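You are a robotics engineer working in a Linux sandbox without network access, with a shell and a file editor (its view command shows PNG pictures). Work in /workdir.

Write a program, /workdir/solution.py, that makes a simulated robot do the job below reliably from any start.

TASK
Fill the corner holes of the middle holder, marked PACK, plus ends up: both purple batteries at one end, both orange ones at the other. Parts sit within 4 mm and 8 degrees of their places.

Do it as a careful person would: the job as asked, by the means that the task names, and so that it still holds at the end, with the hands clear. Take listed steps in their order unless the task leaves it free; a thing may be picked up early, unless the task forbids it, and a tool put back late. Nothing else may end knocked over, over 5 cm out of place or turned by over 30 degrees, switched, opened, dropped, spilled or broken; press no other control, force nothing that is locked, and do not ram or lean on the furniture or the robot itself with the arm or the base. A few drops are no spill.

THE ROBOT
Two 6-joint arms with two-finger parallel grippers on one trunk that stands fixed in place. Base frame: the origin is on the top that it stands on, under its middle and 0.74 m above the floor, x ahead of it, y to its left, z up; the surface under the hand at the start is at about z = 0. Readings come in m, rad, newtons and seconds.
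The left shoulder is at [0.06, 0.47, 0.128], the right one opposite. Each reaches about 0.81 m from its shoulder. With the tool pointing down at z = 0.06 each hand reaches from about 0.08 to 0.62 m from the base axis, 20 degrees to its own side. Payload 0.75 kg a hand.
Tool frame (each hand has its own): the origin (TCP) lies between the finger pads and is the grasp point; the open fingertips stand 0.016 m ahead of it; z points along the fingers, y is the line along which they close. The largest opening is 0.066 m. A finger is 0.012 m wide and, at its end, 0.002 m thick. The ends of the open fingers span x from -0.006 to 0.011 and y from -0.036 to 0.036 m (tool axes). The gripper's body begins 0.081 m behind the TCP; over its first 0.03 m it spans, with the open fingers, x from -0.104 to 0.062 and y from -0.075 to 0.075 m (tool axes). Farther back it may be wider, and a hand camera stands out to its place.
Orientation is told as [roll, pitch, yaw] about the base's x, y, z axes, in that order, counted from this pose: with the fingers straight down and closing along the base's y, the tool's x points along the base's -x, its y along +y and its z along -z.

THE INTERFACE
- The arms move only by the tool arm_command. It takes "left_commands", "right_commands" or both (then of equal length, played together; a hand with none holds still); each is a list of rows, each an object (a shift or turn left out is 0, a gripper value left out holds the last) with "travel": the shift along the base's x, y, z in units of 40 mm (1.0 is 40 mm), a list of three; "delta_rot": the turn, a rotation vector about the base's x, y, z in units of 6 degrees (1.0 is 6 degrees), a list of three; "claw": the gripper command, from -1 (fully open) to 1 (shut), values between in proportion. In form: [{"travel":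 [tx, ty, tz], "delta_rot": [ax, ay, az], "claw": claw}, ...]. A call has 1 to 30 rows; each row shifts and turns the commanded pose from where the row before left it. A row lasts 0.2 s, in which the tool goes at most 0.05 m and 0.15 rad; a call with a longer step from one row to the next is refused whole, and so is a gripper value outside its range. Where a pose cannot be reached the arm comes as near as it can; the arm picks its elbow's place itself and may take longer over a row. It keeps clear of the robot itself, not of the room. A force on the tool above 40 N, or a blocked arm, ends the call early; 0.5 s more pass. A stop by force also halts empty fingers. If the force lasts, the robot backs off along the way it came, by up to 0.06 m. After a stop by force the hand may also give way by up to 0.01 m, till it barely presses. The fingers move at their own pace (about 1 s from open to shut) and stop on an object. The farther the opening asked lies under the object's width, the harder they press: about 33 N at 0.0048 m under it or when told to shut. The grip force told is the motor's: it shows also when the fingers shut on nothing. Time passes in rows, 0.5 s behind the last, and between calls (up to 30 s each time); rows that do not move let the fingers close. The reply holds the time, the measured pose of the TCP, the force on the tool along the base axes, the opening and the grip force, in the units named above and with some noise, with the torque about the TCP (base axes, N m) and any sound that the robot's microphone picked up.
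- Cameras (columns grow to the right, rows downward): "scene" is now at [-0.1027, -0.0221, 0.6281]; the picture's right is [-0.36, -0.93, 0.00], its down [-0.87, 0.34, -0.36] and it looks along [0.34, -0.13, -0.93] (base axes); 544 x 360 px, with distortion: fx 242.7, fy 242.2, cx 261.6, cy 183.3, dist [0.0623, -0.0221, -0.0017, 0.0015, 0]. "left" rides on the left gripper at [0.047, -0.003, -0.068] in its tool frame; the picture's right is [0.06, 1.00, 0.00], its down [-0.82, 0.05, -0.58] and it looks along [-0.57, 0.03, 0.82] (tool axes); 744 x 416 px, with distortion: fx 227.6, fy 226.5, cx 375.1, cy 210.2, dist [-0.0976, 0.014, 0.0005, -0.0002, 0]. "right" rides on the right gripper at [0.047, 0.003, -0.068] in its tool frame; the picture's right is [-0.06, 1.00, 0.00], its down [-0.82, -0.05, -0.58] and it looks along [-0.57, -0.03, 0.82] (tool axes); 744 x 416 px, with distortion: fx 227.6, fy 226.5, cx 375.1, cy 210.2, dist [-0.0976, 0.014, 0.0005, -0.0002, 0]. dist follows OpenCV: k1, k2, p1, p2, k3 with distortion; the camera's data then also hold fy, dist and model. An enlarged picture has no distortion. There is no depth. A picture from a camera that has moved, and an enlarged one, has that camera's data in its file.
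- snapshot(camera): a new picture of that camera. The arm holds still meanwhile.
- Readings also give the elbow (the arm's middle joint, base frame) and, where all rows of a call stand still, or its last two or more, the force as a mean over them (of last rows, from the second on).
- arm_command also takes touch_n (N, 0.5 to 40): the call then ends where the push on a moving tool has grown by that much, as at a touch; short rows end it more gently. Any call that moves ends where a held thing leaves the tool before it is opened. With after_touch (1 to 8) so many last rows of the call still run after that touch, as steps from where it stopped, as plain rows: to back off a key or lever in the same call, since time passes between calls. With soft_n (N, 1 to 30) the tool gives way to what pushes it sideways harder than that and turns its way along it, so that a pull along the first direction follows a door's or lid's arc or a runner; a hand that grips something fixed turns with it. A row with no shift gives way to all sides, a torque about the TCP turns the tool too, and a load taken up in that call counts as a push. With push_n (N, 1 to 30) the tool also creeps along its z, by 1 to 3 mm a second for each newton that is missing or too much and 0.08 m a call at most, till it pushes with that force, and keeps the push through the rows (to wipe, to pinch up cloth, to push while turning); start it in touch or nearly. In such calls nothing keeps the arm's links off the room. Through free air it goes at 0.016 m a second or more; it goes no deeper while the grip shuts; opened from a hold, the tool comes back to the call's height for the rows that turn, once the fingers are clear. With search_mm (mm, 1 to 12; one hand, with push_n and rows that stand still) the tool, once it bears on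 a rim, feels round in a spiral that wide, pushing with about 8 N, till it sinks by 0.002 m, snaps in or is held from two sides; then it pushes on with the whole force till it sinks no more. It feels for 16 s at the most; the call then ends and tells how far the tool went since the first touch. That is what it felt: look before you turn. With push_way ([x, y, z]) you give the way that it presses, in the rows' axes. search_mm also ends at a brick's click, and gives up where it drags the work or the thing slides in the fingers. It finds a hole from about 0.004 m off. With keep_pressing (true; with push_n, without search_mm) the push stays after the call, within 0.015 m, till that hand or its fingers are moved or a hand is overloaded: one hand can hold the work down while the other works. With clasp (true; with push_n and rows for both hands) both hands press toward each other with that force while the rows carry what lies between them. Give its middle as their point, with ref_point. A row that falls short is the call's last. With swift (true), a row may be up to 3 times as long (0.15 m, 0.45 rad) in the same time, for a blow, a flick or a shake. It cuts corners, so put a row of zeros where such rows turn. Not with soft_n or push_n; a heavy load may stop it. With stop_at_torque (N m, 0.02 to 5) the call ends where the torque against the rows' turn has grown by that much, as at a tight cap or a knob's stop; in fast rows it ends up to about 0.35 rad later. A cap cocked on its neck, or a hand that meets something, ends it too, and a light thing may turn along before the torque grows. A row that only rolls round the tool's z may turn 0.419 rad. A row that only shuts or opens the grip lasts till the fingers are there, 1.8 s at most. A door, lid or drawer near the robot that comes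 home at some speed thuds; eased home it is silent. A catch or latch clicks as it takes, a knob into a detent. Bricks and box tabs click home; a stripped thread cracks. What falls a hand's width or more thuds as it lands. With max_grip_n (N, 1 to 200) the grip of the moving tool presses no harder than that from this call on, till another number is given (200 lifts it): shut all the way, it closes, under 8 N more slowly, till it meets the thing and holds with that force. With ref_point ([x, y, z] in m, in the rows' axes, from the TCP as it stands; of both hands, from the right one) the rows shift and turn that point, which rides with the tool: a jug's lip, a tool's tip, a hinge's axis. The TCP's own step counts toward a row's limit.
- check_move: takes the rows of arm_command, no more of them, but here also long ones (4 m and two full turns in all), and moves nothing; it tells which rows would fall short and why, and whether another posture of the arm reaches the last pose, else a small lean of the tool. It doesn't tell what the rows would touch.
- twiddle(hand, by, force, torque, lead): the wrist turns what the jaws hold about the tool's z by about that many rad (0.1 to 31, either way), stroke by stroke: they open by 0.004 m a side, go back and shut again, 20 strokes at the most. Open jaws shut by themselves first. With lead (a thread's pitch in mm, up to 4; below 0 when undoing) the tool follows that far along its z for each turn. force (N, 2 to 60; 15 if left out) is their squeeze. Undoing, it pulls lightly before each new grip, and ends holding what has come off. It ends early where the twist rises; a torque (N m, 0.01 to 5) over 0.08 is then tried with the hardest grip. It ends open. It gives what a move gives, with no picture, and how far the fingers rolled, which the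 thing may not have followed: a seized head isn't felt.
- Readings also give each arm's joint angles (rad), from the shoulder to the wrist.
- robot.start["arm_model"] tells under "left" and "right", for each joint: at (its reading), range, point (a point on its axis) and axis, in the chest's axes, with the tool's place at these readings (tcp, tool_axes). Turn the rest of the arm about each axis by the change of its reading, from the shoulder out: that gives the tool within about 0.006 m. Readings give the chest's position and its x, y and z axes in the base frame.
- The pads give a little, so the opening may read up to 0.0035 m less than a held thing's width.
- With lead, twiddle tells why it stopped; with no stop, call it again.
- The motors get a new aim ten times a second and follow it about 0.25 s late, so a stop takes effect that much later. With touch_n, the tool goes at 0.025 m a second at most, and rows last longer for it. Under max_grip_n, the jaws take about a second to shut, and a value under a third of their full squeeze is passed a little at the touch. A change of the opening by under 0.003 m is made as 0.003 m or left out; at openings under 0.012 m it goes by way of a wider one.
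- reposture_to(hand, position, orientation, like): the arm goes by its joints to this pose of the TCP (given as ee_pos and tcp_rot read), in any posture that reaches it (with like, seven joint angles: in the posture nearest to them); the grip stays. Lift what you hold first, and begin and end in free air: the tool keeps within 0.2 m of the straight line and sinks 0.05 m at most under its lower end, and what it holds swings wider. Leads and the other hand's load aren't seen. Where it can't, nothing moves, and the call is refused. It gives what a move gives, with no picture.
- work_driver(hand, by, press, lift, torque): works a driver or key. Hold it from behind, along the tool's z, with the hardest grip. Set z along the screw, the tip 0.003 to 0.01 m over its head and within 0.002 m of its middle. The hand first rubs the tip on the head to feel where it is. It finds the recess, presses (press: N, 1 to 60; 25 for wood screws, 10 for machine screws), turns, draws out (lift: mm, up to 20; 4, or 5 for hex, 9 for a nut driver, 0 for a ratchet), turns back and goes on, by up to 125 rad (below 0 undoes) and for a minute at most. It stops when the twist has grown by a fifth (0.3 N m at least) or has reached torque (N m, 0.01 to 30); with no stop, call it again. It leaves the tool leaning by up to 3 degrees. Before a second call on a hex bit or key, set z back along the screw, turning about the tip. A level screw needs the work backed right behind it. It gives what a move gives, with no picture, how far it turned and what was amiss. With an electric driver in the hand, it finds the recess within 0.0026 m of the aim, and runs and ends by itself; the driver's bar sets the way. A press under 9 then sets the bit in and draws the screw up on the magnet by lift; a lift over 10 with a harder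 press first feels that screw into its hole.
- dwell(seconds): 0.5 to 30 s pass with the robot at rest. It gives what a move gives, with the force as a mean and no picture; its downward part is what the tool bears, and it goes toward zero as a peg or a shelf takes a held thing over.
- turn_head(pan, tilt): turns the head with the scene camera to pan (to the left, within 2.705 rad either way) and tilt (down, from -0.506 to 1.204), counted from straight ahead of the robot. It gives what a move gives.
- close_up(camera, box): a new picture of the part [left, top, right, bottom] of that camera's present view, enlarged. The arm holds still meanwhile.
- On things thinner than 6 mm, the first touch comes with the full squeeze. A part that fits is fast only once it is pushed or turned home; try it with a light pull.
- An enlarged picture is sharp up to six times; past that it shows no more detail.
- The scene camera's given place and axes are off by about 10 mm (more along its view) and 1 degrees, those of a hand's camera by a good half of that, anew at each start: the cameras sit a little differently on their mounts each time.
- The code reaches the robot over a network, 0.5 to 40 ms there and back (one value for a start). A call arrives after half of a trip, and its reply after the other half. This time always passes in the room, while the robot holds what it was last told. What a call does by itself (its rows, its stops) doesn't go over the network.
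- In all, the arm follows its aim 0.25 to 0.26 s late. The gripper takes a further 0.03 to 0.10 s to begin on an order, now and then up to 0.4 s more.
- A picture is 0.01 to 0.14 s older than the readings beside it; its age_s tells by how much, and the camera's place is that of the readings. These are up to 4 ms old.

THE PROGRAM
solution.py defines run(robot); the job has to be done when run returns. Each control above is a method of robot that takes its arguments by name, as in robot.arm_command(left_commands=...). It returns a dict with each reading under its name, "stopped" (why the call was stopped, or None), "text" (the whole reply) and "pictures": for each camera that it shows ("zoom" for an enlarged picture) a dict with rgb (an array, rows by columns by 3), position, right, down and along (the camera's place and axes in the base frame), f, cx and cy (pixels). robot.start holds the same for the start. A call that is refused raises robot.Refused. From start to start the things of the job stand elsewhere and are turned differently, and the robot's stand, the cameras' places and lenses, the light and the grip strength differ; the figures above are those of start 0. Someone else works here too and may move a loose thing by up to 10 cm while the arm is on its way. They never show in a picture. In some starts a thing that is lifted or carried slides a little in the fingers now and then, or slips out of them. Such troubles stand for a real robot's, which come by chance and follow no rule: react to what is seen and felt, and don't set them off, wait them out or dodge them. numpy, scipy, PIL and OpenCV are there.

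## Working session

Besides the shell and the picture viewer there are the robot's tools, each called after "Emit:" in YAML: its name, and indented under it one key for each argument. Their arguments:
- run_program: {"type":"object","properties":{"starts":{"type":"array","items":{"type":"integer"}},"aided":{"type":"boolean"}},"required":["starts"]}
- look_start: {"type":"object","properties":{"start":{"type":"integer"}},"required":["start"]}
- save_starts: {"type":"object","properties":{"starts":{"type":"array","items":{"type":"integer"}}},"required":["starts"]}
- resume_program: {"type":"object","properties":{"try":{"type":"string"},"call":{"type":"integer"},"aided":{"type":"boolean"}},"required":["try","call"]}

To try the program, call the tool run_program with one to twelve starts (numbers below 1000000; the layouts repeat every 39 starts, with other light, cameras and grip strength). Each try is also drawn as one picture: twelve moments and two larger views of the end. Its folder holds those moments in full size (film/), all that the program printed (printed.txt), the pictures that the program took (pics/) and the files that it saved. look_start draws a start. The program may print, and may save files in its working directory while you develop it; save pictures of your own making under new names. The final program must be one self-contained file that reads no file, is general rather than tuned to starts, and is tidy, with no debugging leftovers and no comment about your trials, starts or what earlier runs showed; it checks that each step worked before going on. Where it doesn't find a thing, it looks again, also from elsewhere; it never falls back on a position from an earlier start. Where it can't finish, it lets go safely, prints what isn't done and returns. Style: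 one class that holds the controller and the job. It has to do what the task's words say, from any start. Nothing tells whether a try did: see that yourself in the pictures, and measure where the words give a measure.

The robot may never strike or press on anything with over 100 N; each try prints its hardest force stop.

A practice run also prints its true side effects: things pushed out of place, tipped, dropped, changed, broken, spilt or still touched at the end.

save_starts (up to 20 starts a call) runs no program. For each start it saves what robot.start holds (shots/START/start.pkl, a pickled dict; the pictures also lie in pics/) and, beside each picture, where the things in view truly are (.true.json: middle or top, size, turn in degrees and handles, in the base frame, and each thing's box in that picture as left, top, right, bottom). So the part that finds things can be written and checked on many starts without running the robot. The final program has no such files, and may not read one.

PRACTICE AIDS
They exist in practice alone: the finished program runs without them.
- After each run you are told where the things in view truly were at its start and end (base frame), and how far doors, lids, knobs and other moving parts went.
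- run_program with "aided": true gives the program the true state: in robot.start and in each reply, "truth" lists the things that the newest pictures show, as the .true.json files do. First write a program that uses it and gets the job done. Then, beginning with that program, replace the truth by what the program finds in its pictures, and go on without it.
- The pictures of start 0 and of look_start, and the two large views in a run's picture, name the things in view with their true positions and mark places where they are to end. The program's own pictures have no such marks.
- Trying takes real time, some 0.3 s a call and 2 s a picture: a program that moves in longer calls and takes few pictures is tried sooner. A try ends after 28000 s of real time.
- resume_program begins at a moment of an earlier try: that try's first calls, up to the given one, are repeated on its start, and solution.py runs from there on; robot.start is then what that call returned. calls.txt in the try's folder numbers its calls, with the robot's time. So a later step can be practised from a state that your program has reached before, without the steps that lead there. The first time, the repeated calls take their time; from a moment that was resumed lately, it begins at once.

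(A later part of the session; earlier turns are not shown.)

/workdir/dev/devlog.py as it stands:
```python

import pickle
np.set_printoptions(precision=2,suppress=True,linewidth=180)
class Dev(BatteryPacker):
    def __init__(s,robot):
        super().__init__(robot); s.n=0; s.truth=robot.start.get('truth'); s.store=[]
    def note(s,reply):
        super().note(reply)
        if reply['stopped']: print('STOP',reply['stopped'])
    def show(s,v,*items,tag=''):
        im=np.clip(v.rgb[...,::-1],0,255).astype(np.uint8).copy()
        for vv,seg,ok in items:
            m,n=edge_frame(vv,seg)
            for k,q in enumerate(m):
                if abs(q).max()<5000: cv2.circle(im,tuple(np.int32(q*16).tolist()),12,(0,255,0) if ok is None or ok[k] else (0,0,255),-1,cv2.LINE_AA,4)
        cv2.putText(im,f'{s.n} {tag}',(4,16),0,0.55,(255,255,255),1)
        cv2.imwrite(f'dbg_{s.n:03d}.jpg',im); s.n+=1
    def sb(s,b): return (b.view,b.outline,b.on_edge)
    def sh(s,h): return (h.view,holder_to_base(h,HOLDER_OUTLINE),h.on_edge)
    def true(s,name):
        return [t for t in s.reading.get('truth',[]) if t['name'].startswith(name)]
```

```bash
cd /workdir; ls -la . src dev runs; cat build.sh
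```

```text
.:
total 84
drwxr-xr-x  9 agent agent  4096 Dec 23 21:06 .
drwxr-xr-x 22 root  root   4096 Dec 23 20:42 ..
drwxr-xr-x  2 agent agent  4096 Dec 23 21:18 __pycache__
-rwxr-xr-x  1 agent agent   203 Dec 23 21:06 build.sh
drwxr-xr-x  2 agent agent  4096 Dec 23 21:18 dev
-rw-r--r--  1 agent agent   602 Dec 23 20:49 mont.py
drwxr-xr-x  2 agent agent  4096 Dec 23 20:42 pics
drwxr-xr-x 14 agent agent  4096 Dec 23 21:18 runs
drwxr-xr-x 42 agent agent  4096 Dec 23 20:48 shots
-rw-r--r--  1 agent agent 33461 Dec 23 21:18 solution.py
drwxr-xr-x  2 agent agent  4096 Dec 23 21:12 src
drwxr-xr-x  3 agent agent  4096 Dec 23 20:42 start0

dev:
total 80
drwxr-xr-x 2 agent agent 4096 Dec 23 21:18 .
drwxr-xr-x 9 agent agent 4096 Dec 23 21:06 ..
-rw-r--r-- 1 agent agent 1037 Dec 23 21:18 devlog.py
-rw-r--r-- 1 agent agent 1094 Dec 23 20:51 e1.py
-rw-r--r-- 1 agent agent  969 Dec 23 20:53 e2.py
-rw-r--r-- 1 agent agent  804 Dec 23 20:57 e3.py
-rw-r--r-- 1 agent agent  962 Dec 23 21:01 e4.py
-rw-r--r-- 1 agent agent 2989 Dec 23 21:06 e5.py
-rw-r--r-- 1 agent agent 1061 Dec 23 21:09 e6.py
-rw-r--r-- 1 agent agent  548 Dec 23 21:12 e7.py
-rw-r--r-- 1 agent agent  713 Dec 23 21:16 e8.py
-rw-r--r-- 1 agent agent  783 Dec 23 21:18 e9.py
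-rw-r--r-- 1 agent agent 2343 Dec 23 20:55 geo1.py
-rw-r--r-- 1 agent agent  980 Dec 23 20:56 geo2.py
-rw-r--r-- 1 agent agent 1091 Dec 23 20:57 kin.py
-rw-r--r-- 1 agent agent 1124 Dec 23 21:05 off.py
-rw-r--r-- 1 agent agent 3087 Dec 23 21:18 rig.py
-rw-r--r-- 1 agent agent 1749 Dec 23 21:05 t1.py
-rw-r--r-- 1 agent agent 1628 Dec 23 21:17 t2.py
-rw-r--r-- 1 agent agent 1846 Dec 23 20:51 xlib.py

runs:
total 56
drwxr-xr-x 14 agent agent 4096 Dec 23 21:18 .
drwxr-xr-x  9 agent agent 4096 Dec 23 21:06 ..
drwxr-xr-x  3 agent agent 4096 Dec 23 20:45 002_start1
drwxr-xr-x  4 agent agent 4096 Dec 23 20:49 004_start0
drwxr-xr-x  4 agent agent 4096 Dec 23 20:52 005_start1
drwxr-xr-x  4 agent agent 4096 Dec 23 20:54 006_start2
drwxr-xr-x  4 agent agent 4096 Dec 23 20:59 007_start3
drwxr-xr-x  4 agent agent 4096 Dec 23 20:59 007_start7
drwxr-xr-x  4 agent agent 4096 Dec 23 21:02 008_start39
drwxr-xr-x  4 agent agent 4096 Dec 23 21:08 009_start1
drwxr-xr-x  4 agent agent 4096 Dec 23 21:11 010_start11
drwxr-xr-x  4 agent agent 4096 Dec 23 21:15 011_start1
drwxr-xr-x  4 agent agent 4096 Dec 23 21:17 012_start33
drwxr-xr-x  4 agent agent 4096 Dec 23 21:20 013_start1

src:
total 40
drwxr-xr-x 2 agent agent  4096 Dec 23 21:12 .
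drwxr-xr-x 9 agent agent  4096 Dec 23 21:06 ..
-rw-r--r-- 1 agent agent  2055 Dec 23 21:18 10_base.py
-rw-r--r-- 1 agent agent 16186 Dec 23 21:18 20_vision.py
-rw-r--r-- 1 agent agent  2265 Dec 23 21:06 25_arm.py
-rw-r--r-- 1 agent agent  8048 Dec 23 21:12 30_control.py
#!/bin/bash
cd /workdir
if [ -n "$1" ]; then cat $(ls src/*.py | grep -v 90_) dev/devlog.py "$@" > solution.py; else cat src/*.py > solution.py; fi
python3 -m py_compile solution.py && wc -l solution.py
```

```bash
cd /workdir; cat src/10_base.py src/20_vision.py
```

```text
"""Stand two purple and two orange AA batteries in the corner holes of the PACK holder.

The head camera finds the things. The hand cameras, calibrated on the fingertips, measure the
battery and the holder against the fingers, because the motors' readings are too coarse for
holes with half a millimetre of play. Lengths are in metres, angles in radians.
"""
from types import SimpleNamespace

import cv2
import numpy as np
from scipy.ndimage import map_coordinates
from scipy.spatial.transform import Rotation

UP = np.array([0.0, 0.0, 1.0])
FINGERS_DOWN = np.diag([-1.0, 1.0, -1.0])

# An AA battery, measured from its minus end.
RADIUS = 0.0071
LENGTH = 0.0505
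BODY = (0.0005, 0.0479)
SHOULDER = 0.04865
CAP_RADIUS = {"plus": 0.00447, "minus": 0.0062}

# A holder: x runs along its length, the origin lies on the table under its middle.
TOP = 0.030
FLOOR = 0.003
TOP_HALF = np.array([0.045, 0.0275])
BASE_HALF = np.array([0.055, 0.0375])
HOLE_RADIUS = 0.0076
HOLES = np.array([[x, y, TOP] for x in (-0.03, 0.0, 0.03) for y in (-0.015, 0.015)])

TIP_AHEAD = 0.016
TABLE_RGB = np.array([110.0, 80.0, 60.0], np.float32)


# ---------------------------------------------------------------- geometry

def unit(v):
    return v / np.linalg.norm(v, axis=-1, keepdims=True)


def turn(rotvec):
    return cv2.Rodrigues(np.asarray(rotvec, float))[0]


def rotvec_of(matrix):
    return Rotation.from_matrix(matrix).as_rotvec()


def swing(a, b):
    """The shortest rotation vector that takes direction a to direction b."""
    cross = np.cross(a, b)
    size = np.linalg.norm(cross)
    return cross / max(size, 1e-12) * np.arctan2(size, np.dot(a, b))


def wrap(angle, period=2 * np.pi):
    return (angle + period / 2) % period - period / 2


def heading(angle):
    return np.array([np.cos(angle), np.sin(angle), 0.0])


def holder_to_base(holder, points):
    return np.asarray(points) @ turn(holder.yaw * UP).T + np.r_[holder.xy, 0.0]


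def base_to_holder(holder, points):
    return (np.asarray(points) - np.r_[holder.xy, 0.0]) @ turn(holder.yaw * UP)


# ---------------------------------------------------------------- pictures

def moved(view, rotation=None, shift=0.0, about=None):
    """The same picture, its camera turned about a point and shifted."""
    rotation = np.eye(3) if rotation is None else rotation
    about = view.eye if about is None else about
    return SimpleNamespace(**{**vars(view), "axes": view.axes @ rotation.T,
                              "eye": about + rotation @ (view.eye - about) + shift})


def pixels(view, points):
    q = (np.asarray(points) - view.eye) @ view.axes.T
    return q[..., :2] / np.maximum(q[..., 2:], 1e-3) * view.f + view.centre


def on_level(view, pixel, z):
    """Where the rays through these pixels meet the level z."""
    xy = (np.asarray(pixel, float) - view.centre) / view.f
    ray = np.concatenate([xy, np.ones_like(xy[..., :1])], -1) @ view.axes
    return view.eye + ray * (z - view.eye[2]) / np.minimum(ray[..., 2:], -1e-3)


def metres_per_pixel(view, point):
    return max((point - view.eye) @ view.axes[2], 0.01) / view.f


def sample(image, pixel):
    return map_coordinates(image, [pixel[..., 1], pixel[..., 0]], order=1, mode="nearest")


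def in_picture(view, pixel, margin=0.0):
    size = np.array(view.rgb.shape[1::-1])
    return np.all((pixel >= margin) & (pixel <= size - 1 - margin), axis=-1)


def brightness(view):
    return (view.rgb[..., 0] + view.rgb[..., 1]) / 2


def colour_field(view, colour):
    """High on a battery of this colour, near zero on table, wood and fingers."""
    channel = 0 if colour == "orange" else 2
    return view.rgb[..., channel] - view.rgb[..., 1] * TABLE_RGB[channel] / TABLE_RGB[1]


def colour_mask(view, colour):
    soft = cv2.GaussianBlur(view.rgb, (0, 0), 1.0) + 8.0
    red, blue = (np.log(soft[..., k] / soft[..., 1]) for k in (0, 2))
    if colour == "orange":
        return (red > 0.58) & (blue < -0.25 - 0.2 * red) & (soft[..., 0] > 75)
    return (blue > 0.15) & (red > 0.1 + 0.2 * blue) & (soft[..., 2] > 35)


def edge_frame(view, segments):
    """Middles and unit normals, in pixels, of short 3-D segments."""
    ends = pixels(view, segments)
    along = ends[:, 1] - ends[:, 0]
    along /= np.maximum(np.linalg.norm(along, axis=1, keepdims=True), 1e-9)
    return ends.mean(1), np.c_[-along[:, 1], along[:, 0]]


def best_shift(view, field, segments, reach):
    """The shift in pixels that lays an outline best on the rising edges of a field."""
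    middle, normal = edge_frame(view, segments)
    step = max(reach / 20, 1.0)
    soft = cv2.GaussianBlur(field, (0, 0), step)
    grid = np.arange(-reach, reach + step, step)
    shifts = np.stack(np.meshgrid(grid, grid), -1).reshape(-1, 1, 2)
    rise = sample(soft, middle + shifts + step * normal) - sample(soft, middle + shifts - step * normal)
    return shifts[np.argmax((np.sign(rise) * np.sqrt(abs(rise))).sum(1)), 0]


def fit_outline(field, model, start, sigma, reaches, contrast, prior=None):
    """Fit the parameters of model(x) -> (view, segments) to the edges of a field.

    The field rises to the right of each segment. Each round looks for edges within one of
    `reaches` (pixels). Returns the parameters and which segments lie on an edge.
    """
    field = cv2.GaussianBlur(field, (0, 0), 1.0)
    x, sigma = np.array(start, float), np.asarray(sigma, float)
    prior = x.copy() if prior is None else np.asarray(prior, float)
    for reach in np.maximum(reaches, 2.5):
        view, segments = model(x)
        middle, normal = edge_frame(view, segments)
        steps = np.arange(-reach - 1.5, reach + 1.6, 0.5)
        profile = sample(field, middle[:, None] + steps[:, None] * normal[:, None])
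        rise = profile[:, 6:] - profile[:, :-6]
        steps = steps[3:-3]
        best = np.argmax(rise * np.exp(-0.7 * (steps / reach) ** 2), axis=1)
        rows = np.arange(len(best))
        for _ in range(4):
            best = np.clip(best, 1, len(steps) - 2)
            best = best + np.argmax(rise[rows[:, None], best[:, None] + [-1, 0, 1]], axis=1) - 1
        best = np.clip(best, 1, len(steps) - 2)
        before, peak, after = (rise[rows, best + k] for k in (-1, 0, 1))
        fine = 0.25 * (before - after) / np.minimum(before - 2 * peak + after, -1e-6)
        target = middle + (steps[best] + np.clip(fine, -0.5, 0.5))[:, None] * normal
        found = (peak > contrast) & in_picture(view, target, 2.0)
        spread = max(reach / 4, 0.5)

        def misses(values):
            return np.sum((edge_frame(*model(values))[0] - target) * normal, axis=1)

        miss = misses(x)
        slopes = np.stack([misses(x + 1e-3 * d) - miss for d in np.diag(sigma)], 1) * 1e3
        change = np.zeros(len(x))
        for _ in range(8):
            weight = found / (1 + ((miss + slopes @ change) / spread) ** 2) ** 2 / spread ** 2 * 0.3
            change = -np.linalg.solve(slopes.T @ (slopes * weight[:, None]) + np.eye(len(x)),
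                                      slopes.T @ (weight * miss) + (x - prior) / sigma)
        x = x + change * sigma
    return x, found & (abs(misses(x)) < 2 * spread)


def chain(points, step=None):
    """A line through the points, as segments no longer than step."""
    points = np.asarray(points, float)
    if step:
        parts = [np.linspace(a, b, int(np.ceil(np.linalg.norm(b - a) / step)), endpoint=False)
                 for a, b in zip(points, points[1:])]
        points = np.vstack(parts + [points[-1:]])
    return np.stack([points[:-1], points[1:]], 1)


# ---------------------------------------------------------------- fingers

def finger_outline(opening):
    """The edges of both fingertips as the hand camera sees them, in the tool frame."""
    near, far = np.array([0.005, opening / 2, TIP_AHEAD]), np.array([-0.005, opening / 2, TIP_AHEAD])
    outer = near + [0.0, 0.0014, 0.0]
    right = np.vstack([chain([outer, outer + 0.016 * np.array([0.21, 0.436, -1.0])], 0.0006)[2:],
                       chain([far, near], 0.0004)[3:-3],
                       chain([far + 0.016 * np.array([-0.348, 0.1, -1.0]), far], 0.0006)[:-2]])
    return np.vstack([right[:, ::-1], right * [1, -1, 1]])


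def fit_mount(view, opening):
    """How far the hand camera truly sits from its given place; view is in the tool frame."""
    outline, field = finger_outline(opening), brightness(view)
    scale = metres_per_pixel(view, TIP_AHEAD * UP)
    shift = best_shift(view, field, outline, 0.012 / scale)
    start = np.r_[-shift * scale @ view.axes[:2], 0.0]
    x, on_edge = fit_outline(field, lambda x: (moved(view, turn(x[3] * view.axes[2]), x[:3]), outline),
                             start, [0.005] * 3 + [0.01], np.array([4, 3, 2, 1, 0.6, 0.4]) * 1e-3 / scale, 6.0)
    return turn(x[3] * view.axes[2]), x[:3], on_edge.mean()


# ---------------------------------------------------------------- holders

def holder_marks():
    """The dark finger joints round a holder's top, as (low corner, high corner)."""
    marks = []
    for axis, spans in enumerate(([(-3, 3), (9, 15), (21, 27), (33, 45)], [(-3, 3), (9, 15), (21.2, 27.5)])):
        for low, high in spans + [(-high, -low) for low, high in spans[1:]]:
            for side in (-1, 1):
                across = sorted([side * TOP_HALF[1 - axis], side * (TOP_HALF[1 - axis] - 0.003)])
                box = np.array([[low * 1e-3, across[0]], [high * 1e-3, across[1]]])
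                marks.append(box[:, ::-1] if axis else box)
    return np.array(marks)


def is_wood(xy):
    """Which points of a holder's top show light wood."""
    marks, xy = holder_marks(), xy[..., None, :]
    return (np.all(abs(xy[..., 0, :]) < TOP_HALF, -1)
            & np.all(np.linalg.norm(xy - HOLES[:, :2], axis=-1) > HOLE_RADIUS, -1)
            & ~np.any(np.all((xy > marks[:, 0]) & (xy < marks[:, 1]), -1), -1))


def holder_outline():
    """The rims of the holes and the edges between finger joints and light wood."""
    angles = np.linspace(0, 2 * np.pi, 41)
    ring = HOLE_RADIUS * np.c_[np.cos(angles), np.sin(angles), 0 * angles]
    parts = [chain(hole + ring) for hole in HOLES]
    for (x0, y0), (x1, y1) in holder_marks():
        corners = [[x, y, TOP] for x, y in ((x0, y0), (x1, y0), (x1, y1), (x0, y1), (x0, y0))]
        for side in chain(corners):
            inset = unit(side[1] - side[0]) * 0.0006
            parts.append(chain([side[0] + inset, side[1] - inset], 0.0013))
    segments = np.vstack(parts)
    outward = unit(np.cross(segments[:, 1] - segments[:, 0], UP))
    return segments[is_wood((segments.mean(1) + 0.0005 * outward)[:, :2])]


HOLDER_OUTLINE = holder_outline()


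def seek_holders(view, middle, reach, least=0.45):
    """Holders within reach of a point, best first, by matching their tops in a plan view."""
    cell = 0.0015
    half = np.ceil((np.asarray(reach) + 0.06) / cell * np.ones(2)).astype(int)
    grid = np.stack(np.meshgrid(np.arange(-half[0], half[0] + 1), np.arange(-half[1], half[1] + 1)), -1)
    places = grid * cell + middle[:2]
    where = pixels(view, np.dstack([places, np.full(places.shape[:2], TOP)])).astype(np.float32)
    blur = max(0.5 * cell / metres_per_pixel(view, np.r_[middle[:2], TOP]), 0.5)
    plan = cv2.remap(cv2.GaussianBlur(np.sqrt(brightness(view)), (0, 0), blur), where, None,
                     cv2.INTER_LINEAR, borderValue=float(np.sqrt(TABLE_RGB[:2].mean())))
    plan = cv2.GaussianBlur(plan, (0, 0), 0.8) - cv2.GaussianBlur(plan, (0, 0), 7.0)
    local = np.stack(np.meshgrid(*[np.arange(-36, 37) * cell] * 2), -1)
    inside = np.all(abs(local) < TOP_HALF, -1).astype(np.float32)
    pattern = cv2.GaussianBlur(is_wood(local).astype(np.float32), (0, 0), 1.0)
    yaws, scores = np.radians(np.arange(0, 180, 6)), []
    for yaw in yaws:
        spin = cv2.getRotationMatrix2D((36, 36), -np.degrees(yaw), 1.0)
        shape, mask = (cv2.warpAffine(image, spin, (73, 73)) for image in (pattern, inside))
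        shape = (shape - (shape * mask).sum() / mask.sum()) * mask
        energy = cv2.matchTemplate(plan * plan, mask, cv2.TM_CCORR) + 0.3 * mask.sum()
        scores.append(cv2.matchTemplate(plan, shape, cv2.TM_CCORR) / np.sqrt(energy * (shape ** 2).sum()))
    score, which = np.max(scores, 0), np.argmax(scores, 0)
    holders = []
    while score.max() > least and len(holders) < 5:
        row, column = np.unravel_index(np.argmax(score), score.shape)
        holders.append(SimpleNamespace(xy=places[row + 36, column + 36], yaw=yaws[which[row, column]],
                                       score=score[row, column]))
        cv2.circle(score, (int(column), int(row)), int(0.06 / cell), 0, -1)
    return holders


def levelled(view, x, about):
    """The view with its lean (x[0], x[1]) and height (x[2]) put right."""
    return moved(view, turn([x[0], x[1], 0.0]), x[2] * UP, about)


def fit_holder(view, guess, doubt, reach):
    """The holder near a guess. As it stands level, it also tells the camera's lean and height."""
    about = np.r_[guess.xy, TOP]

    def model(x):
        return levelled(view, x, about), holder_to_base(SimpleNamespace(xy=x[3:5], yaw=x[5]), HOLDER_OUTLINE)

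    scale = metres_per_pixel(view, about)
    reaches = np.geomspace(reach, 0.0005, 7) / scale
    x, on_edge = fit_outline(brightness(view), model, np.r_[0, 0, 0, guess.xy, guess.yaw],
                             [doubt[0], doubt[0], doubt[1], 0.01, 0.01, 0.1], reaches, 10.0)
    return SimpleNamespace(xy=x[3:5], yaw=x[5], score=on_edge.mean(), on_edge=on_edge,
                           view=levelled(view, x, about))


# ---------------------------------------------------------------- batteries

def circle(middle, axis, radius, angles, first):
    return middle + radius * (np.outer(np.cos(angles), first) + np.outer(np.sin(angles), np.cross(axis, first)))


def battery_outline(eye, foot, axis, hidden=0.0):
    """The silhouette of a battery whose first `hidden` metres are inside a hole."""
    ends = [foot + max(BODY[0], hidden) * axis, foot + BODY[1] * axis]
    aside = (eye - foot) - ((eye - foot) @ axis) * axis + 1e-9
    graze = np.arccos(min(RADIUS / np.linalg.norm(aside), 0.98))
    near, far = np.linspace(graze, -graze, 25), np.linspace(graze, 2 * np.pi - graze, 25)
    low = circle(ends[0], axis, RADIUS, far if (ends[0] - eye) @ axis > 0 else near, unit(aside))
    high = circle(ends[1], axis, RADIUS, far if (eye - ends[1]) @ axis > 0 else near, unit(aside))[::-1]
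    return np.vstack([chain(low), chain(np.linspace(low[-1], high[0], 33)),
                      chain(high), chain(np.linspace(high[-1], low[0], 33))])


def cap_outline(foot, axis):
    """The rim of the bare metal round the plus nub."""
    first = unit(np.cross(axis, [0.6, 0.8, 0.05]))
    return chain(circle(foot + SHOULDER * axis, axis, CAP_RADIUS["plus"], np.linspace(0, 2 * np.pi, 49), first))


def end_face(view, battery, end):
    """Middle of an end of the battery, and how squarely it faces the camera."""
    middle = battery.foot + (SHOULDER if end == "plus" else 0.0) * battery.axis
    return middle, unit(view.eye - middle) @ battery.axis * (1 if end == "plus" else -1)


def likeness(view, mask, battery):
    """Overlap of the coloured pixels with those that the battery would show."""
    drawn = np.zeros(mask.shape, np.uint8)
    outline = pixels(view, battery_outline(view.eye, battery.foot, battery.axis, battery.hidden)[:, 0])
    cv2.fillPoly(drawn, [np.int32(outline * 16)], 1, shift=4)
    for end, radius in CAP_RADIUS.items():
        middle, facing = end_face(view, battery, end)
        if facing > 0:
            first = unit(np.cross(battery.axis, view.axes[0] + 0.3 * view.axes[1]))
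            cap = pixels(view, circle(middle, battery.axis, radius, np.linspace(0, 2 * np.pi, 24), first))
            cv2.fillPoly(drawn, [np.int32(cap * 16)], 0, shift=4)
    return (mask & (drawn > 0)).sum() / max((mask | (drawn > 0)).sum(), 1)


def fit_battery(view, guess, doubt, reach):
    """The resting battery near a guess, with the camera's lean and height that it tells."""
    about = guess.foot + LENGTH / 2 * guess.axis
    capped = end_face(view, guess, "plus")[1] > 0.55

    def place(x):
        axis = turn(x[5] * UP) @ guess.axis
        return about + [x[3], x[4], 0.0] - LENGTH / 2 * axis, axis

    def model(x):
        seen_from = levelled(view, x, about)
        outline = battery_outline(seen_from.eye, *place(x), guess.hidden)
        return seen_from, np.vstack([outline, cap_outline(*place(x))]) if capped else outline

    reaches = np.geomspace(reach, 0.0005, 7) / metres_per_pixel(view, about)
    x, on_edge = fit_outline(colour_field(view, guess.colour), model, np.zeros(6),
                             [doubt[0], doubt[0], doubt[1], 0.01, 0.01, 0.2], reaches, 6.0)
    foot, axis = place(x)
    return SimpleNamespace(colour=guess.colour, foot=foot, axis=axis, hidden=guess.hidden,
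                           score=on_edge.mean(), on_edge=on_edge, view=levelled(view, x, about), outline=model(x)[1])


def fit_held(view, guess, reach, hidden=0.0, doubt=1.0):
    """The battery in the fingers; view and guess are in the tool frame."""
    sideways = unit(np.cross([0.0, 1.0, 0.0], guess.axis))
    capped = end_face(view, guess, "plus")[1] > 0.55

    def place(x):
        axis = turn(x[3] * np.array([0.0, 1.0, 0.0]) + x[4] * sideways) @ guess.axis
        return guess.foot + LENGTH / 2 * (guess.axis - axis) + x[:3], axis

    def outline(x):
        segments = battery_outline(view.eye, *place(x), hidden)
        return np.vstack([segments, cap_outline(*place(x))]) if capped else segments

    points = outline(np.zeros(5))[:, 0]
    shaded = (abs(points[:, 1]) > 0.0052) & (points[:, 2] < TIP_AHEAD + 0.001) & (abs(points[:, 0]) < 0.013)
    reaches = np.geomspace(reach, 0.0003, 8) / metres_per_pixel(view, guess.foot)
    x, on_edge = fit_outline(colour_field(view, guess.colour), lambda x: (view, outline(x)[~shaded]), np.zeros(5),
                             doubt * np.array([0.004, 0.001, 0.004, 0.15, 0.02]), reaches, 6.0)
    foot, axis = place(x)
    return SimpleNamespace(colour=guess.colour, foot=foot, axis=axis, hidden=hidden,
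                           score=on_edge.mean(), on_edge=on_edge, view=view, outline=outline(x)[~shaded])
```

```bash
cd /workdir; cat src/25_arm.py src/30_control.py dev/devlog.py dev/rig.py dev/e9.py dev/off.py
```

```text
# ---------------------------------------------------------------- arm kinematics

def arm_chain(model, chest):
    """The six turning joints of an arm, in the base frame."""
    used = [k for k, axis in enumerate(model["axis"]) if any(axis)]
    take = lambda key: np.array(model[key], float)[used]
    return SimpleNamespace(used=used, at=take("at"), range=take("range"), points=take("point") + chest,
                           axes=unit(take("axis")), tcp=np.array(model["tcp"]) + chest,
                           tool=Rotation.from_matrix(np.transpose(model["tool_axes"])).as_matrix())


def forward(arm, joints):
    """Place and axes of the tool, and its Jacobian."""
    rotation, shift, axes, points = np.eye(3), np.zeros(3), [], []
    for axis, point, angle in zip(arm.axes, arm.points, joints - arm.at):
        axes.append(rotation @ axis)
        points.append(rotation @ point + shift)
        step = turn(axis * angle)
        shift, rotation = shift + rotation @ (point - step @ point), rotation @ step
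    place = rotation @ arm.tcp + shift
    return place, rotation @ arm.tool, np.c_[np.cross(axes, place - np.array(points)), axes].T


def inverse(arm, place, axes, joints):
    """The joint angles near `joints` that give this pose, or None if there are none."""
    for _ in range(60):
        now, now_axes, jacobian = forward(arm, joints)
        error = np.r_[place - now, rotvec_of(axes @ now_axes.T)]
        if abs(error).max() < 1e-6:
            return joints
        step = np.linalg.solve(jacobian.T @ jacobian + 1e-7 * np.eye(6), jacobian.T @ error)
        joints = joints + step * min(1.0, 0.3 / abs(step).max())
    return None


def tool_axes(yaw, tilt=0.0):
    """Fingers down, the camera looking along yaw; tilt swings the fingertips that way."""
    return turn(yaw * UP) @ turn([0.0, -tilt, 0.0]) @ FINGERS_DOWN


def between(start, end, step, angle_step):
    """Poses along the straight way from one pose to another, the last included."""
    shift, spin = end[0] - start[0], rotvec_of(end[1] @ start[1].T)
    count = max(1, int(np.ceil(max(np.linalg.norm(shift) / step, np.linalg.norm(spin) / angle_step))))
    return [(start[0] + shift * k / count, turn(spin * k / count) @ start[1]) for k in range(1, count + 1)]


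# ---------------------------------------------------------------- the robot

class BatteryPacker:
    """Controls the two arms and does the job."""

    OPEN = 0.066
    PLAY = np.array([0.002, 0.011, 0.004, 0.003, 0.003, 0.002])

    def __init__(self, robot):
        self.robot = robot
        self.reading = robot.start
        self.lenses = {name: picture for name, picture in robot.start["pictures"].items()}
        self.gains = {name: np.ones(3, np.float32) for name in self.lenses}
        self.hands = {name: self.new_hand(name) for name in ("left", "right")}

    # ------------------------------------------------------------ readings

    def new_hand(self, name):
        model = self.reading["arm_model"][name]
        arm = arm_chain(model, np.array(self.reading["chest position"]))
        picture = self.lenses[name]
        camera = Rotation.from_matrix([picture[k] for k in ("right", "down", "along")]).as_matrix()
        mount = (arm.tool.T @ (picture["position"] - arm.tcp), camera @ arm.tool)
        return SimpleNamespace(name=name, side=1 if name == "left" else -1, arm=arm,
                               joints=arm.at, aim=arm.at, slack=np.zeros(6), read=(arm.tcp, arm.tool),
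                               given_mount=mount, mount=mount, lean=np.eye(3), offset=np.zeros(3))

    def note_pose(self, hand, place, axes):
        hand.read = (place, axes)
        joints = inverse(hand.arm, place, axes, hand.joints)
        hand.joints = hand.joints if joints is None else joints

    def note(self, reply):
        self.reading = reply
        for name, hand in self.hands.items():
            hand.joints = np.array(reply[name + "_joint angles"])[hand.arm.used]
            axes = Rotation.from_euler("xyz", reply[name + "_tcp_rot"]).as_matrix() @ FINGERS_DOWN
            self.note_pose(hand, np.array(reply[name + "_ee_pos"]), axes)

    @staticmethod
    def pose(hand):
        """Where the tool is believed to be: its reading, put right by what its camera saw."""
        return hand.read[0] + hand.offset, hand.lean @ hand.read[1]

    def opening(self, hand):
        return self.reading[hand.name + "_gripper_width"]

    # ------------------------------------------------------------ moving

    def joints_for(self, hand, pose, near):
        return inverse(hand.arm, pose[0] - hand.offset, hand.lean.T @ pose[1], near)

    def follow(self, hand, poses, **options):
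        """Go through these poses, leading each joint by the play that its friction causes."""
        expected, goal = hand.joints.copy(), hand.joints
        sag = hand.aim - hand.slack - hand.joints
        last, rows = forward(hand.arm, hand.aim)[:2], []
        for pose in poses:
            goal = self.joints_for(hand, pose, goal)
            if goal is None:
                raise RuntimeError(f"the {hand.name} hand cannot reach {pose[0].round(3)}")
            turning = abs(goal - expected) > 0.0012
            hand.slack = np.where(turning, np.sign(goal - expected) * self.PLAY, hand.slack)
            expected = np.where(turning, goal, expected)
            hand.aim = expected + sag + hand.slack
            for place, axes in between(last, forward(hand.arm, hand.aim)[:2], 0.048, 0.145):
                rows.append({"travel": ((place - last[0]) / 0.04).tolist(),
                             "delta_rot": (np.degrees(rotvec_of(axes @ last[1].T)) / 6).tolist()})
                last = place, axes
        for first in range(0, len(rows), 30):
            self.note(self.robot.arm_command(**{hand.name + "_commands": rows[first:first + 30]}, **options))
            if self.reading["stopped"]:
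                hand.aim, hand.slack = hand.joints, np.zeros(6)
                return False
        return True

    def move(self, hand, place, axes=None, step=0.03, **options):
        now = self.pose(hand)
        goal = np.asarray(place, float), now[1] if axes is None else axes
        return self.follow(hand, between(now, goal, step, 0.11), **options)

    def settle(self, hand, place, axes, within, tries=4):
        """Move, then trim until the tool is this near to the pose."""
        for _ in range(tries):
            self.move(hand, place, axes)
            if np.all(abs(self.pose(hand)[0] - place) < within):
                return True
        return False

    def set_grip(self, hand, opening, **options):
        claw = float(np.clip(1 - 2 * opening / self.OPEN, -1, 1))
        self.note(self.robot.arm_command(**{hand.name + "_commands": [{"claw": claw}]}, **options))

    # ------------------------------------------------------------ looking

    def box_round(self, camera, rays):
        """The part of a camera's picture that holds these directions (camera axes)."""
        lens = self.lenses[camera]
        xy = np.clip(rays[:, :2] / np.maximum(rays[:, 2:], 0.02), -2.0, 2.0)
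        square = np.minimum((xy ** 2).sum(1, keepdims=True), 4.0)
        k1, k2 = lens.get("dist", (0.0, 0.0))[:2]
        where = xy * (1 + k1 * square + k2 * square ** 2) * lens["f"] + [lens["cx"], lens["cy"]]
        size = np.array(lens["rgb"].shape[1::-1])
        half = size * np.clip((np.ptp(where, axis=0) / size).max(), 1 / 6, 1) / 2
        middle = np.clip((where.min(0) + where.max(0)) / 2, half, size - half)
        return np.rint(np.r_[middle - half, middle + half]).astype(int).tolist()

    def picture(self, camera, box):
        shot = self.robot.close_up(camera=camera, box=box)["pictures"]["zoom"]
        return SimpleNamespace(
            rgb=shot["rgb"].astype(np.float32) * self.gains[camera], f=shot["f"],
            centre=np.array([shot["cx"], shot["cy"]]), eye=np.array(shot["position"]),
            axes=Rotation.from_matrix([shot[k] for k in ("right", "down", "along")]).as_matrix())

    def look(self, hand, points, margin):
        """A close picture of these points (base frame) and a margin round them."""
        place, axes = self.pose(hand)
        rays = ((np.atleast_2d(points) - place) @ axes - hand.mount[0]) @ hand.mount[1].T
        corners = margin * np.array([[1, 1, 0], [-1, -1, 0]])
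        view = self.picture(hand.name, self.box_round(hand.name, (rays[:, None] + corners).reshape(-1, 3)))
        axes = view.axes.T @ hand.given_mount[1]
        self.note_pose(hand, view.eye - axes @ hand.given_mount[0], axes)
        place, axes = self.pose(hand)
        view.eye, view.axes = place + axes @ hand.mount[0], hand.mount[1] @ axes.T
        return view

    @staticmethod
    def from_tool(hand, view):
        """A hand camera's view, told in the tool frame."""
        return SimpleNamespace(**{**vars(view), "eye": hand.mount[0], "axes": hand.mount[1]})

    def adopt(self, hand, found):
        """Take over the lean and height that a fit has told; the thing keeps its place by the tool."""
        axes = found.view.axes.T @ hand.mount[1]
        place = found.view.eye - axes @ hand.mount[0]
        shift = np.r_[(self.pose(hand)[0] - place)[:2], 0.0]
        hand.lean, hand.offset = axes @ hand.read[1].T, place + shift - hand.read[0]
        found.view = moved(found.view, shift=shift)
        if hasattr(found, "xy"):
            found.xy = found.xy + shift[:2]
        else:
            found.foot = found.foot + shift
        return found

    def balance(self, camera, view):
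        """Set a camera's colour gains from a view that shows mostly table."""
        table = np.median(view.rgb.reshape(-1, 3)[::7], axis=0)
        self.gains[camera] = self.gains[camera] * (TABLE_RGB / table).astype(np.float32)
        view.rgb *= TABLE_RGB / table

    def calibrate(self, hand):
        """Find the hand camera's true place from the open fingertips."""
        place, axes = self.pose(hand)
        tips = finger_outline(self.opening(hand))[:, 0]
        view = self.from_tool(hand, self.look(hand, place + tips @ axes.T, 0.012))
        self.balance(hand.name, view)
        spin, shift, share = fit_mount(view, self.opening(hand))
        if share > 0.7:
            hand.mount = (view.eye + shift, view.axes @ spin.T)
        return share > 0.7


import pickle
np.set_printoptions(precision=2,suppress=True,linewidth=180)
class Dev(BatteryPacker):
    def __init__(s,robot):
        super().__init__(robot); s.n=0; s.truth=robot.start.get('truth'); s.store=[]
    def note(s,reply):
        super().note(reply)
        if reply['stopped']: print('STOP',reply['stopped'])
    def show(s,v,*items,tag=''):
        im=np.clip(v.rgb[...,::-1],0,255).astype(np.uint8).copy()
        for vv,seg,ok in items:
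            m,n=edge_frame(vv,seg)
            for k,q in enumerate(m):
                if abs(q).max()<5000: cv2.circle(im,tuple(np.int32(q*16).tolist()),12,(0,255,0) if ok is None or ok[k] else (0,0,255),-1,cv2.LINE_AA,4)
        cv2.putText(im,f'{s.n} {tag}',(4,16),0,0.55,(255,255,255),1)
        cv2.imwrite(f'dbg_{s.n:03d}.jpg',im); s.n+=1
    def sb(s,b): return (b.view,b.outline,b.on_edge)
    def sh(s,h): return (h.view,holder_to_base(h,HOLDER_OUTLINE),h.on_edge)
    def true(s,name):
        return [t for t in s.reading.get('truth',[]) if t['name'].startswith(name)]
class Rig(Dev):
    def pick(s,yaw=0,colour='orange'):
        robot=s.robot
        L,Rr=s.hands['left'],s.hands['right']; h=s.h=L if colour=='orange' else Rr; o=Rr if h is L else L
        s.move(o,[0.38,0.3*o.side,0.22],tool_axes(0))
        s.move(h,[0.3,0.12*h.side,0.15],tool_axes(0)); print(s.calibrate(h),(h.mount[0]-h.given_mount[0])*1e3)
        T=robot.start['truth']
        B=max([t for t in T if t['name']==colour+' battery'],key=lambda t:t['centre'][0])
        y0=[t for t in T if t['name']=='purple battery' and t['centre'][2]>0.05][0]['centre'][1]+0.018
        b=SimpleNamespace(colour=colour,foot=np.r_[B['centre'][:2],0],axis=UP,hidden=0.0)
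        s.set_grip(h,0.036)
        A=s.A=tool_axes(yaw)
        for k,z in enumerate((0.11,0.075,0.047)):
            s.settle(h,b.foot+z*UP,A,0.0015)
            v=s.look(h,[b.foot,b.foot+LENGTH*UP],0.035 if k==0 else 0.012)
            if k==0:
                c=b.foot+0.025*UP
                sh=best_shift(v,colour_field(v,colour),battery_outline(v.eye,b.foot,UP),0.03/metres_per_pixel(v,c))
                b.foot=on_level(v,pixels(v,c)+sh,0.025)-0.025*UP
            b=s.adopt(h,fit_battery(v,b,(0.07,0.01),0.004))
        s.set_grip(h,0.0); print(s.opening(h),s.reading[h.name+'_grip_force'])
        p,R=s.pose(h); s.held=SimpleNamespace(colour=colour,foot=(b.foot-p)@R,axis=UP@R,hidden=0.0); print('pred',s.held.foot*1e3,s.held.axis)
        s.move(h,p+0.08*UP); s.inhand('lifted')
        s.H=SimpleNamespace(xy=np.array([0.11,y0]),yaw=np.pi/2); s.hole=HOLES[4 if h is L else 0]
        s.move(h,*s.goal([0,0,0.06])); s.see('first',True)
        s.move(h,*s.goal([0,0,0.02])); s.see('')
    def inhand(s,tag):
        h=s.h; held=s.held
        p,R=s.pose(h); v=s.look(h,p+np.array([held.foot,held.foot+LENGTH*held.axis])@R.T,0.011)
        s.held=held=fit_held(s.from_tool(h,v),held,0.003); s.show(v,s.sb(held),tag=tag); print(tag,'held',held.foot*1e3,np.degrees(held.axis[:2]),round(held.score,2),s.opening(h))
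    def goal(s,d,axis=UP):
        R=turn(swing(s.A@s.held.axis,axis))@s.A
        return holder_to_base(s.H,s.hole)+d-R@s.held.foot,R
    def foot(s):
        p,R=s.pose(s.h); return p+R@s.held.foot-holder_to_base(s.H,s.hole)
    def see(s,tag,first=False):
        h=s.h; H=s.H
        p,R=s.pose(h); v=s.look(h,np.vstack([holder_to_base(H,HOLES),p-0.005*R[:,2]]),0.05 if first else 0.012)
        if first: H=seek_holders(v,H.xy,0.05)[0]
        s.H=H=s.adopt(h,fit_holder(v,H,(0.05,0.01),0.004 if first else 0.003))
        hid=max(0,-s.foot()[2]); held=fit_held(s.from_tool(h,v),s.held,0.002,hid,0.1)
        d=held.foot+LENGTH*held.axis-s.held.foot-LENGTH*s.held.axis
        p,R=s.pose(h); s.show(v,s.sh(H),s.sb(held),tag=tag)
        print(f'{tag:8s}H',H.xy*1e3,round(np.degrees(H.yaw),1),round(H.score,2),'dtop',(d*1e3).round(1),np.degrees(held.axis[:2]).round(1),round(held.score,2),'| foot',(s.foot()*1e3).round(1),np.degrees(R@held.axis)[:2].round(1),s.reading[h.name+'_ft_force'])
    def align(s,d,axis=UP,tol=0.0008):
        s.settle(s.h,*s.goal(d,axis),np.array([tol,tol,0.0012]),5)
def run(robot):
    s=Rig(robot); s.pick(); h=s.h
    low=np.array([1.,0,0]); side=np.array([0,1.,0]); al=np.radians(12); ax=np.cos(al)*UP+np.sin(al)*low
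    for e in (0,1.5,-1.5):
        off=e*1e-3*side
        s.align(off-0.003*low+0.006*UP,ax); s.see('pre')
        s.align(off-0.003*low+0.004*UP,ax); s.see('pre2')
        s.move(h,*s.goal(off-0.003*low-0.000*UP,ax),step=0.002); s.see('dip')
        s.move(h,*s.goal(off+0.0015*low-0.002*UP,ax),step=0.002); s.see('sweep')
        s.move(h,*s.goal(0.001*low-0.006*UP,unit(ax+UP)),step=0.002); s.see('half')
        s.move(h,*s.goal(-0.014*UP,UP),step=0.002); s.see('deep')
        print([(t['centre'],t['tilt'],t['yaw']) for t in s.true('orange')+s.true('pack')])
        s.move(h,*s.goal(0.012*UP),step=0.005); s.inhand('up')
import pickle,glob,sys,json
for f in sorted(glob.glob('/workdir/src/[12]*.py')): exec(open(f).read())
sys.path.insert(0,'/workdir'); from mont import mont
np.set_printoptions(precision=2,suppress=True,linewidth=180)
def view_of(p,gain=None):
    rgb=p['rgb'].astype(np.float32)
    if gain is not None: rgb=rgb*gain
    ax=Rotation.from_matrix(np.array([p['right'],p['down'],p['along']])).as_matrix()
    return SimpleNamespace(rgb=rgb,f=p['f'],centre=np.array([p['cx'],p['cy']]),axes=ax,eye=np.array(p['position']))
def tool_pose(l,h): return np.array(l[h+'_ee_pos']),Rotation.from_euler('xyz',l[h+'_tcp_rot']).as_matrix()@FINGERS_DOWN
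def in_tool(v,p,R): return moved(moved(v,None,-p),R.T,0,np.zeros(3))
def draw(v,seg,ok=None,im=None):
    im=np.clip(v.rgb[...,::-1],0,255).astype(np.uint8).copy() if im is None else im
    m,n=edge_frame(v,seg)
    for k,q in enumerate(m):
        if abs(q).max()<5000: cv2.circle(im,tuple(np.int32(q*16).tolist()),16,(0,255,0) if ok is None or ok[k] else (0,0,255),-1,cv2.LINE_AA,4)
    return im
def bout(b,v=None): v=v or b.view; return battery_outline(v.eye,b.foot,b.axis,b.hidden)
```

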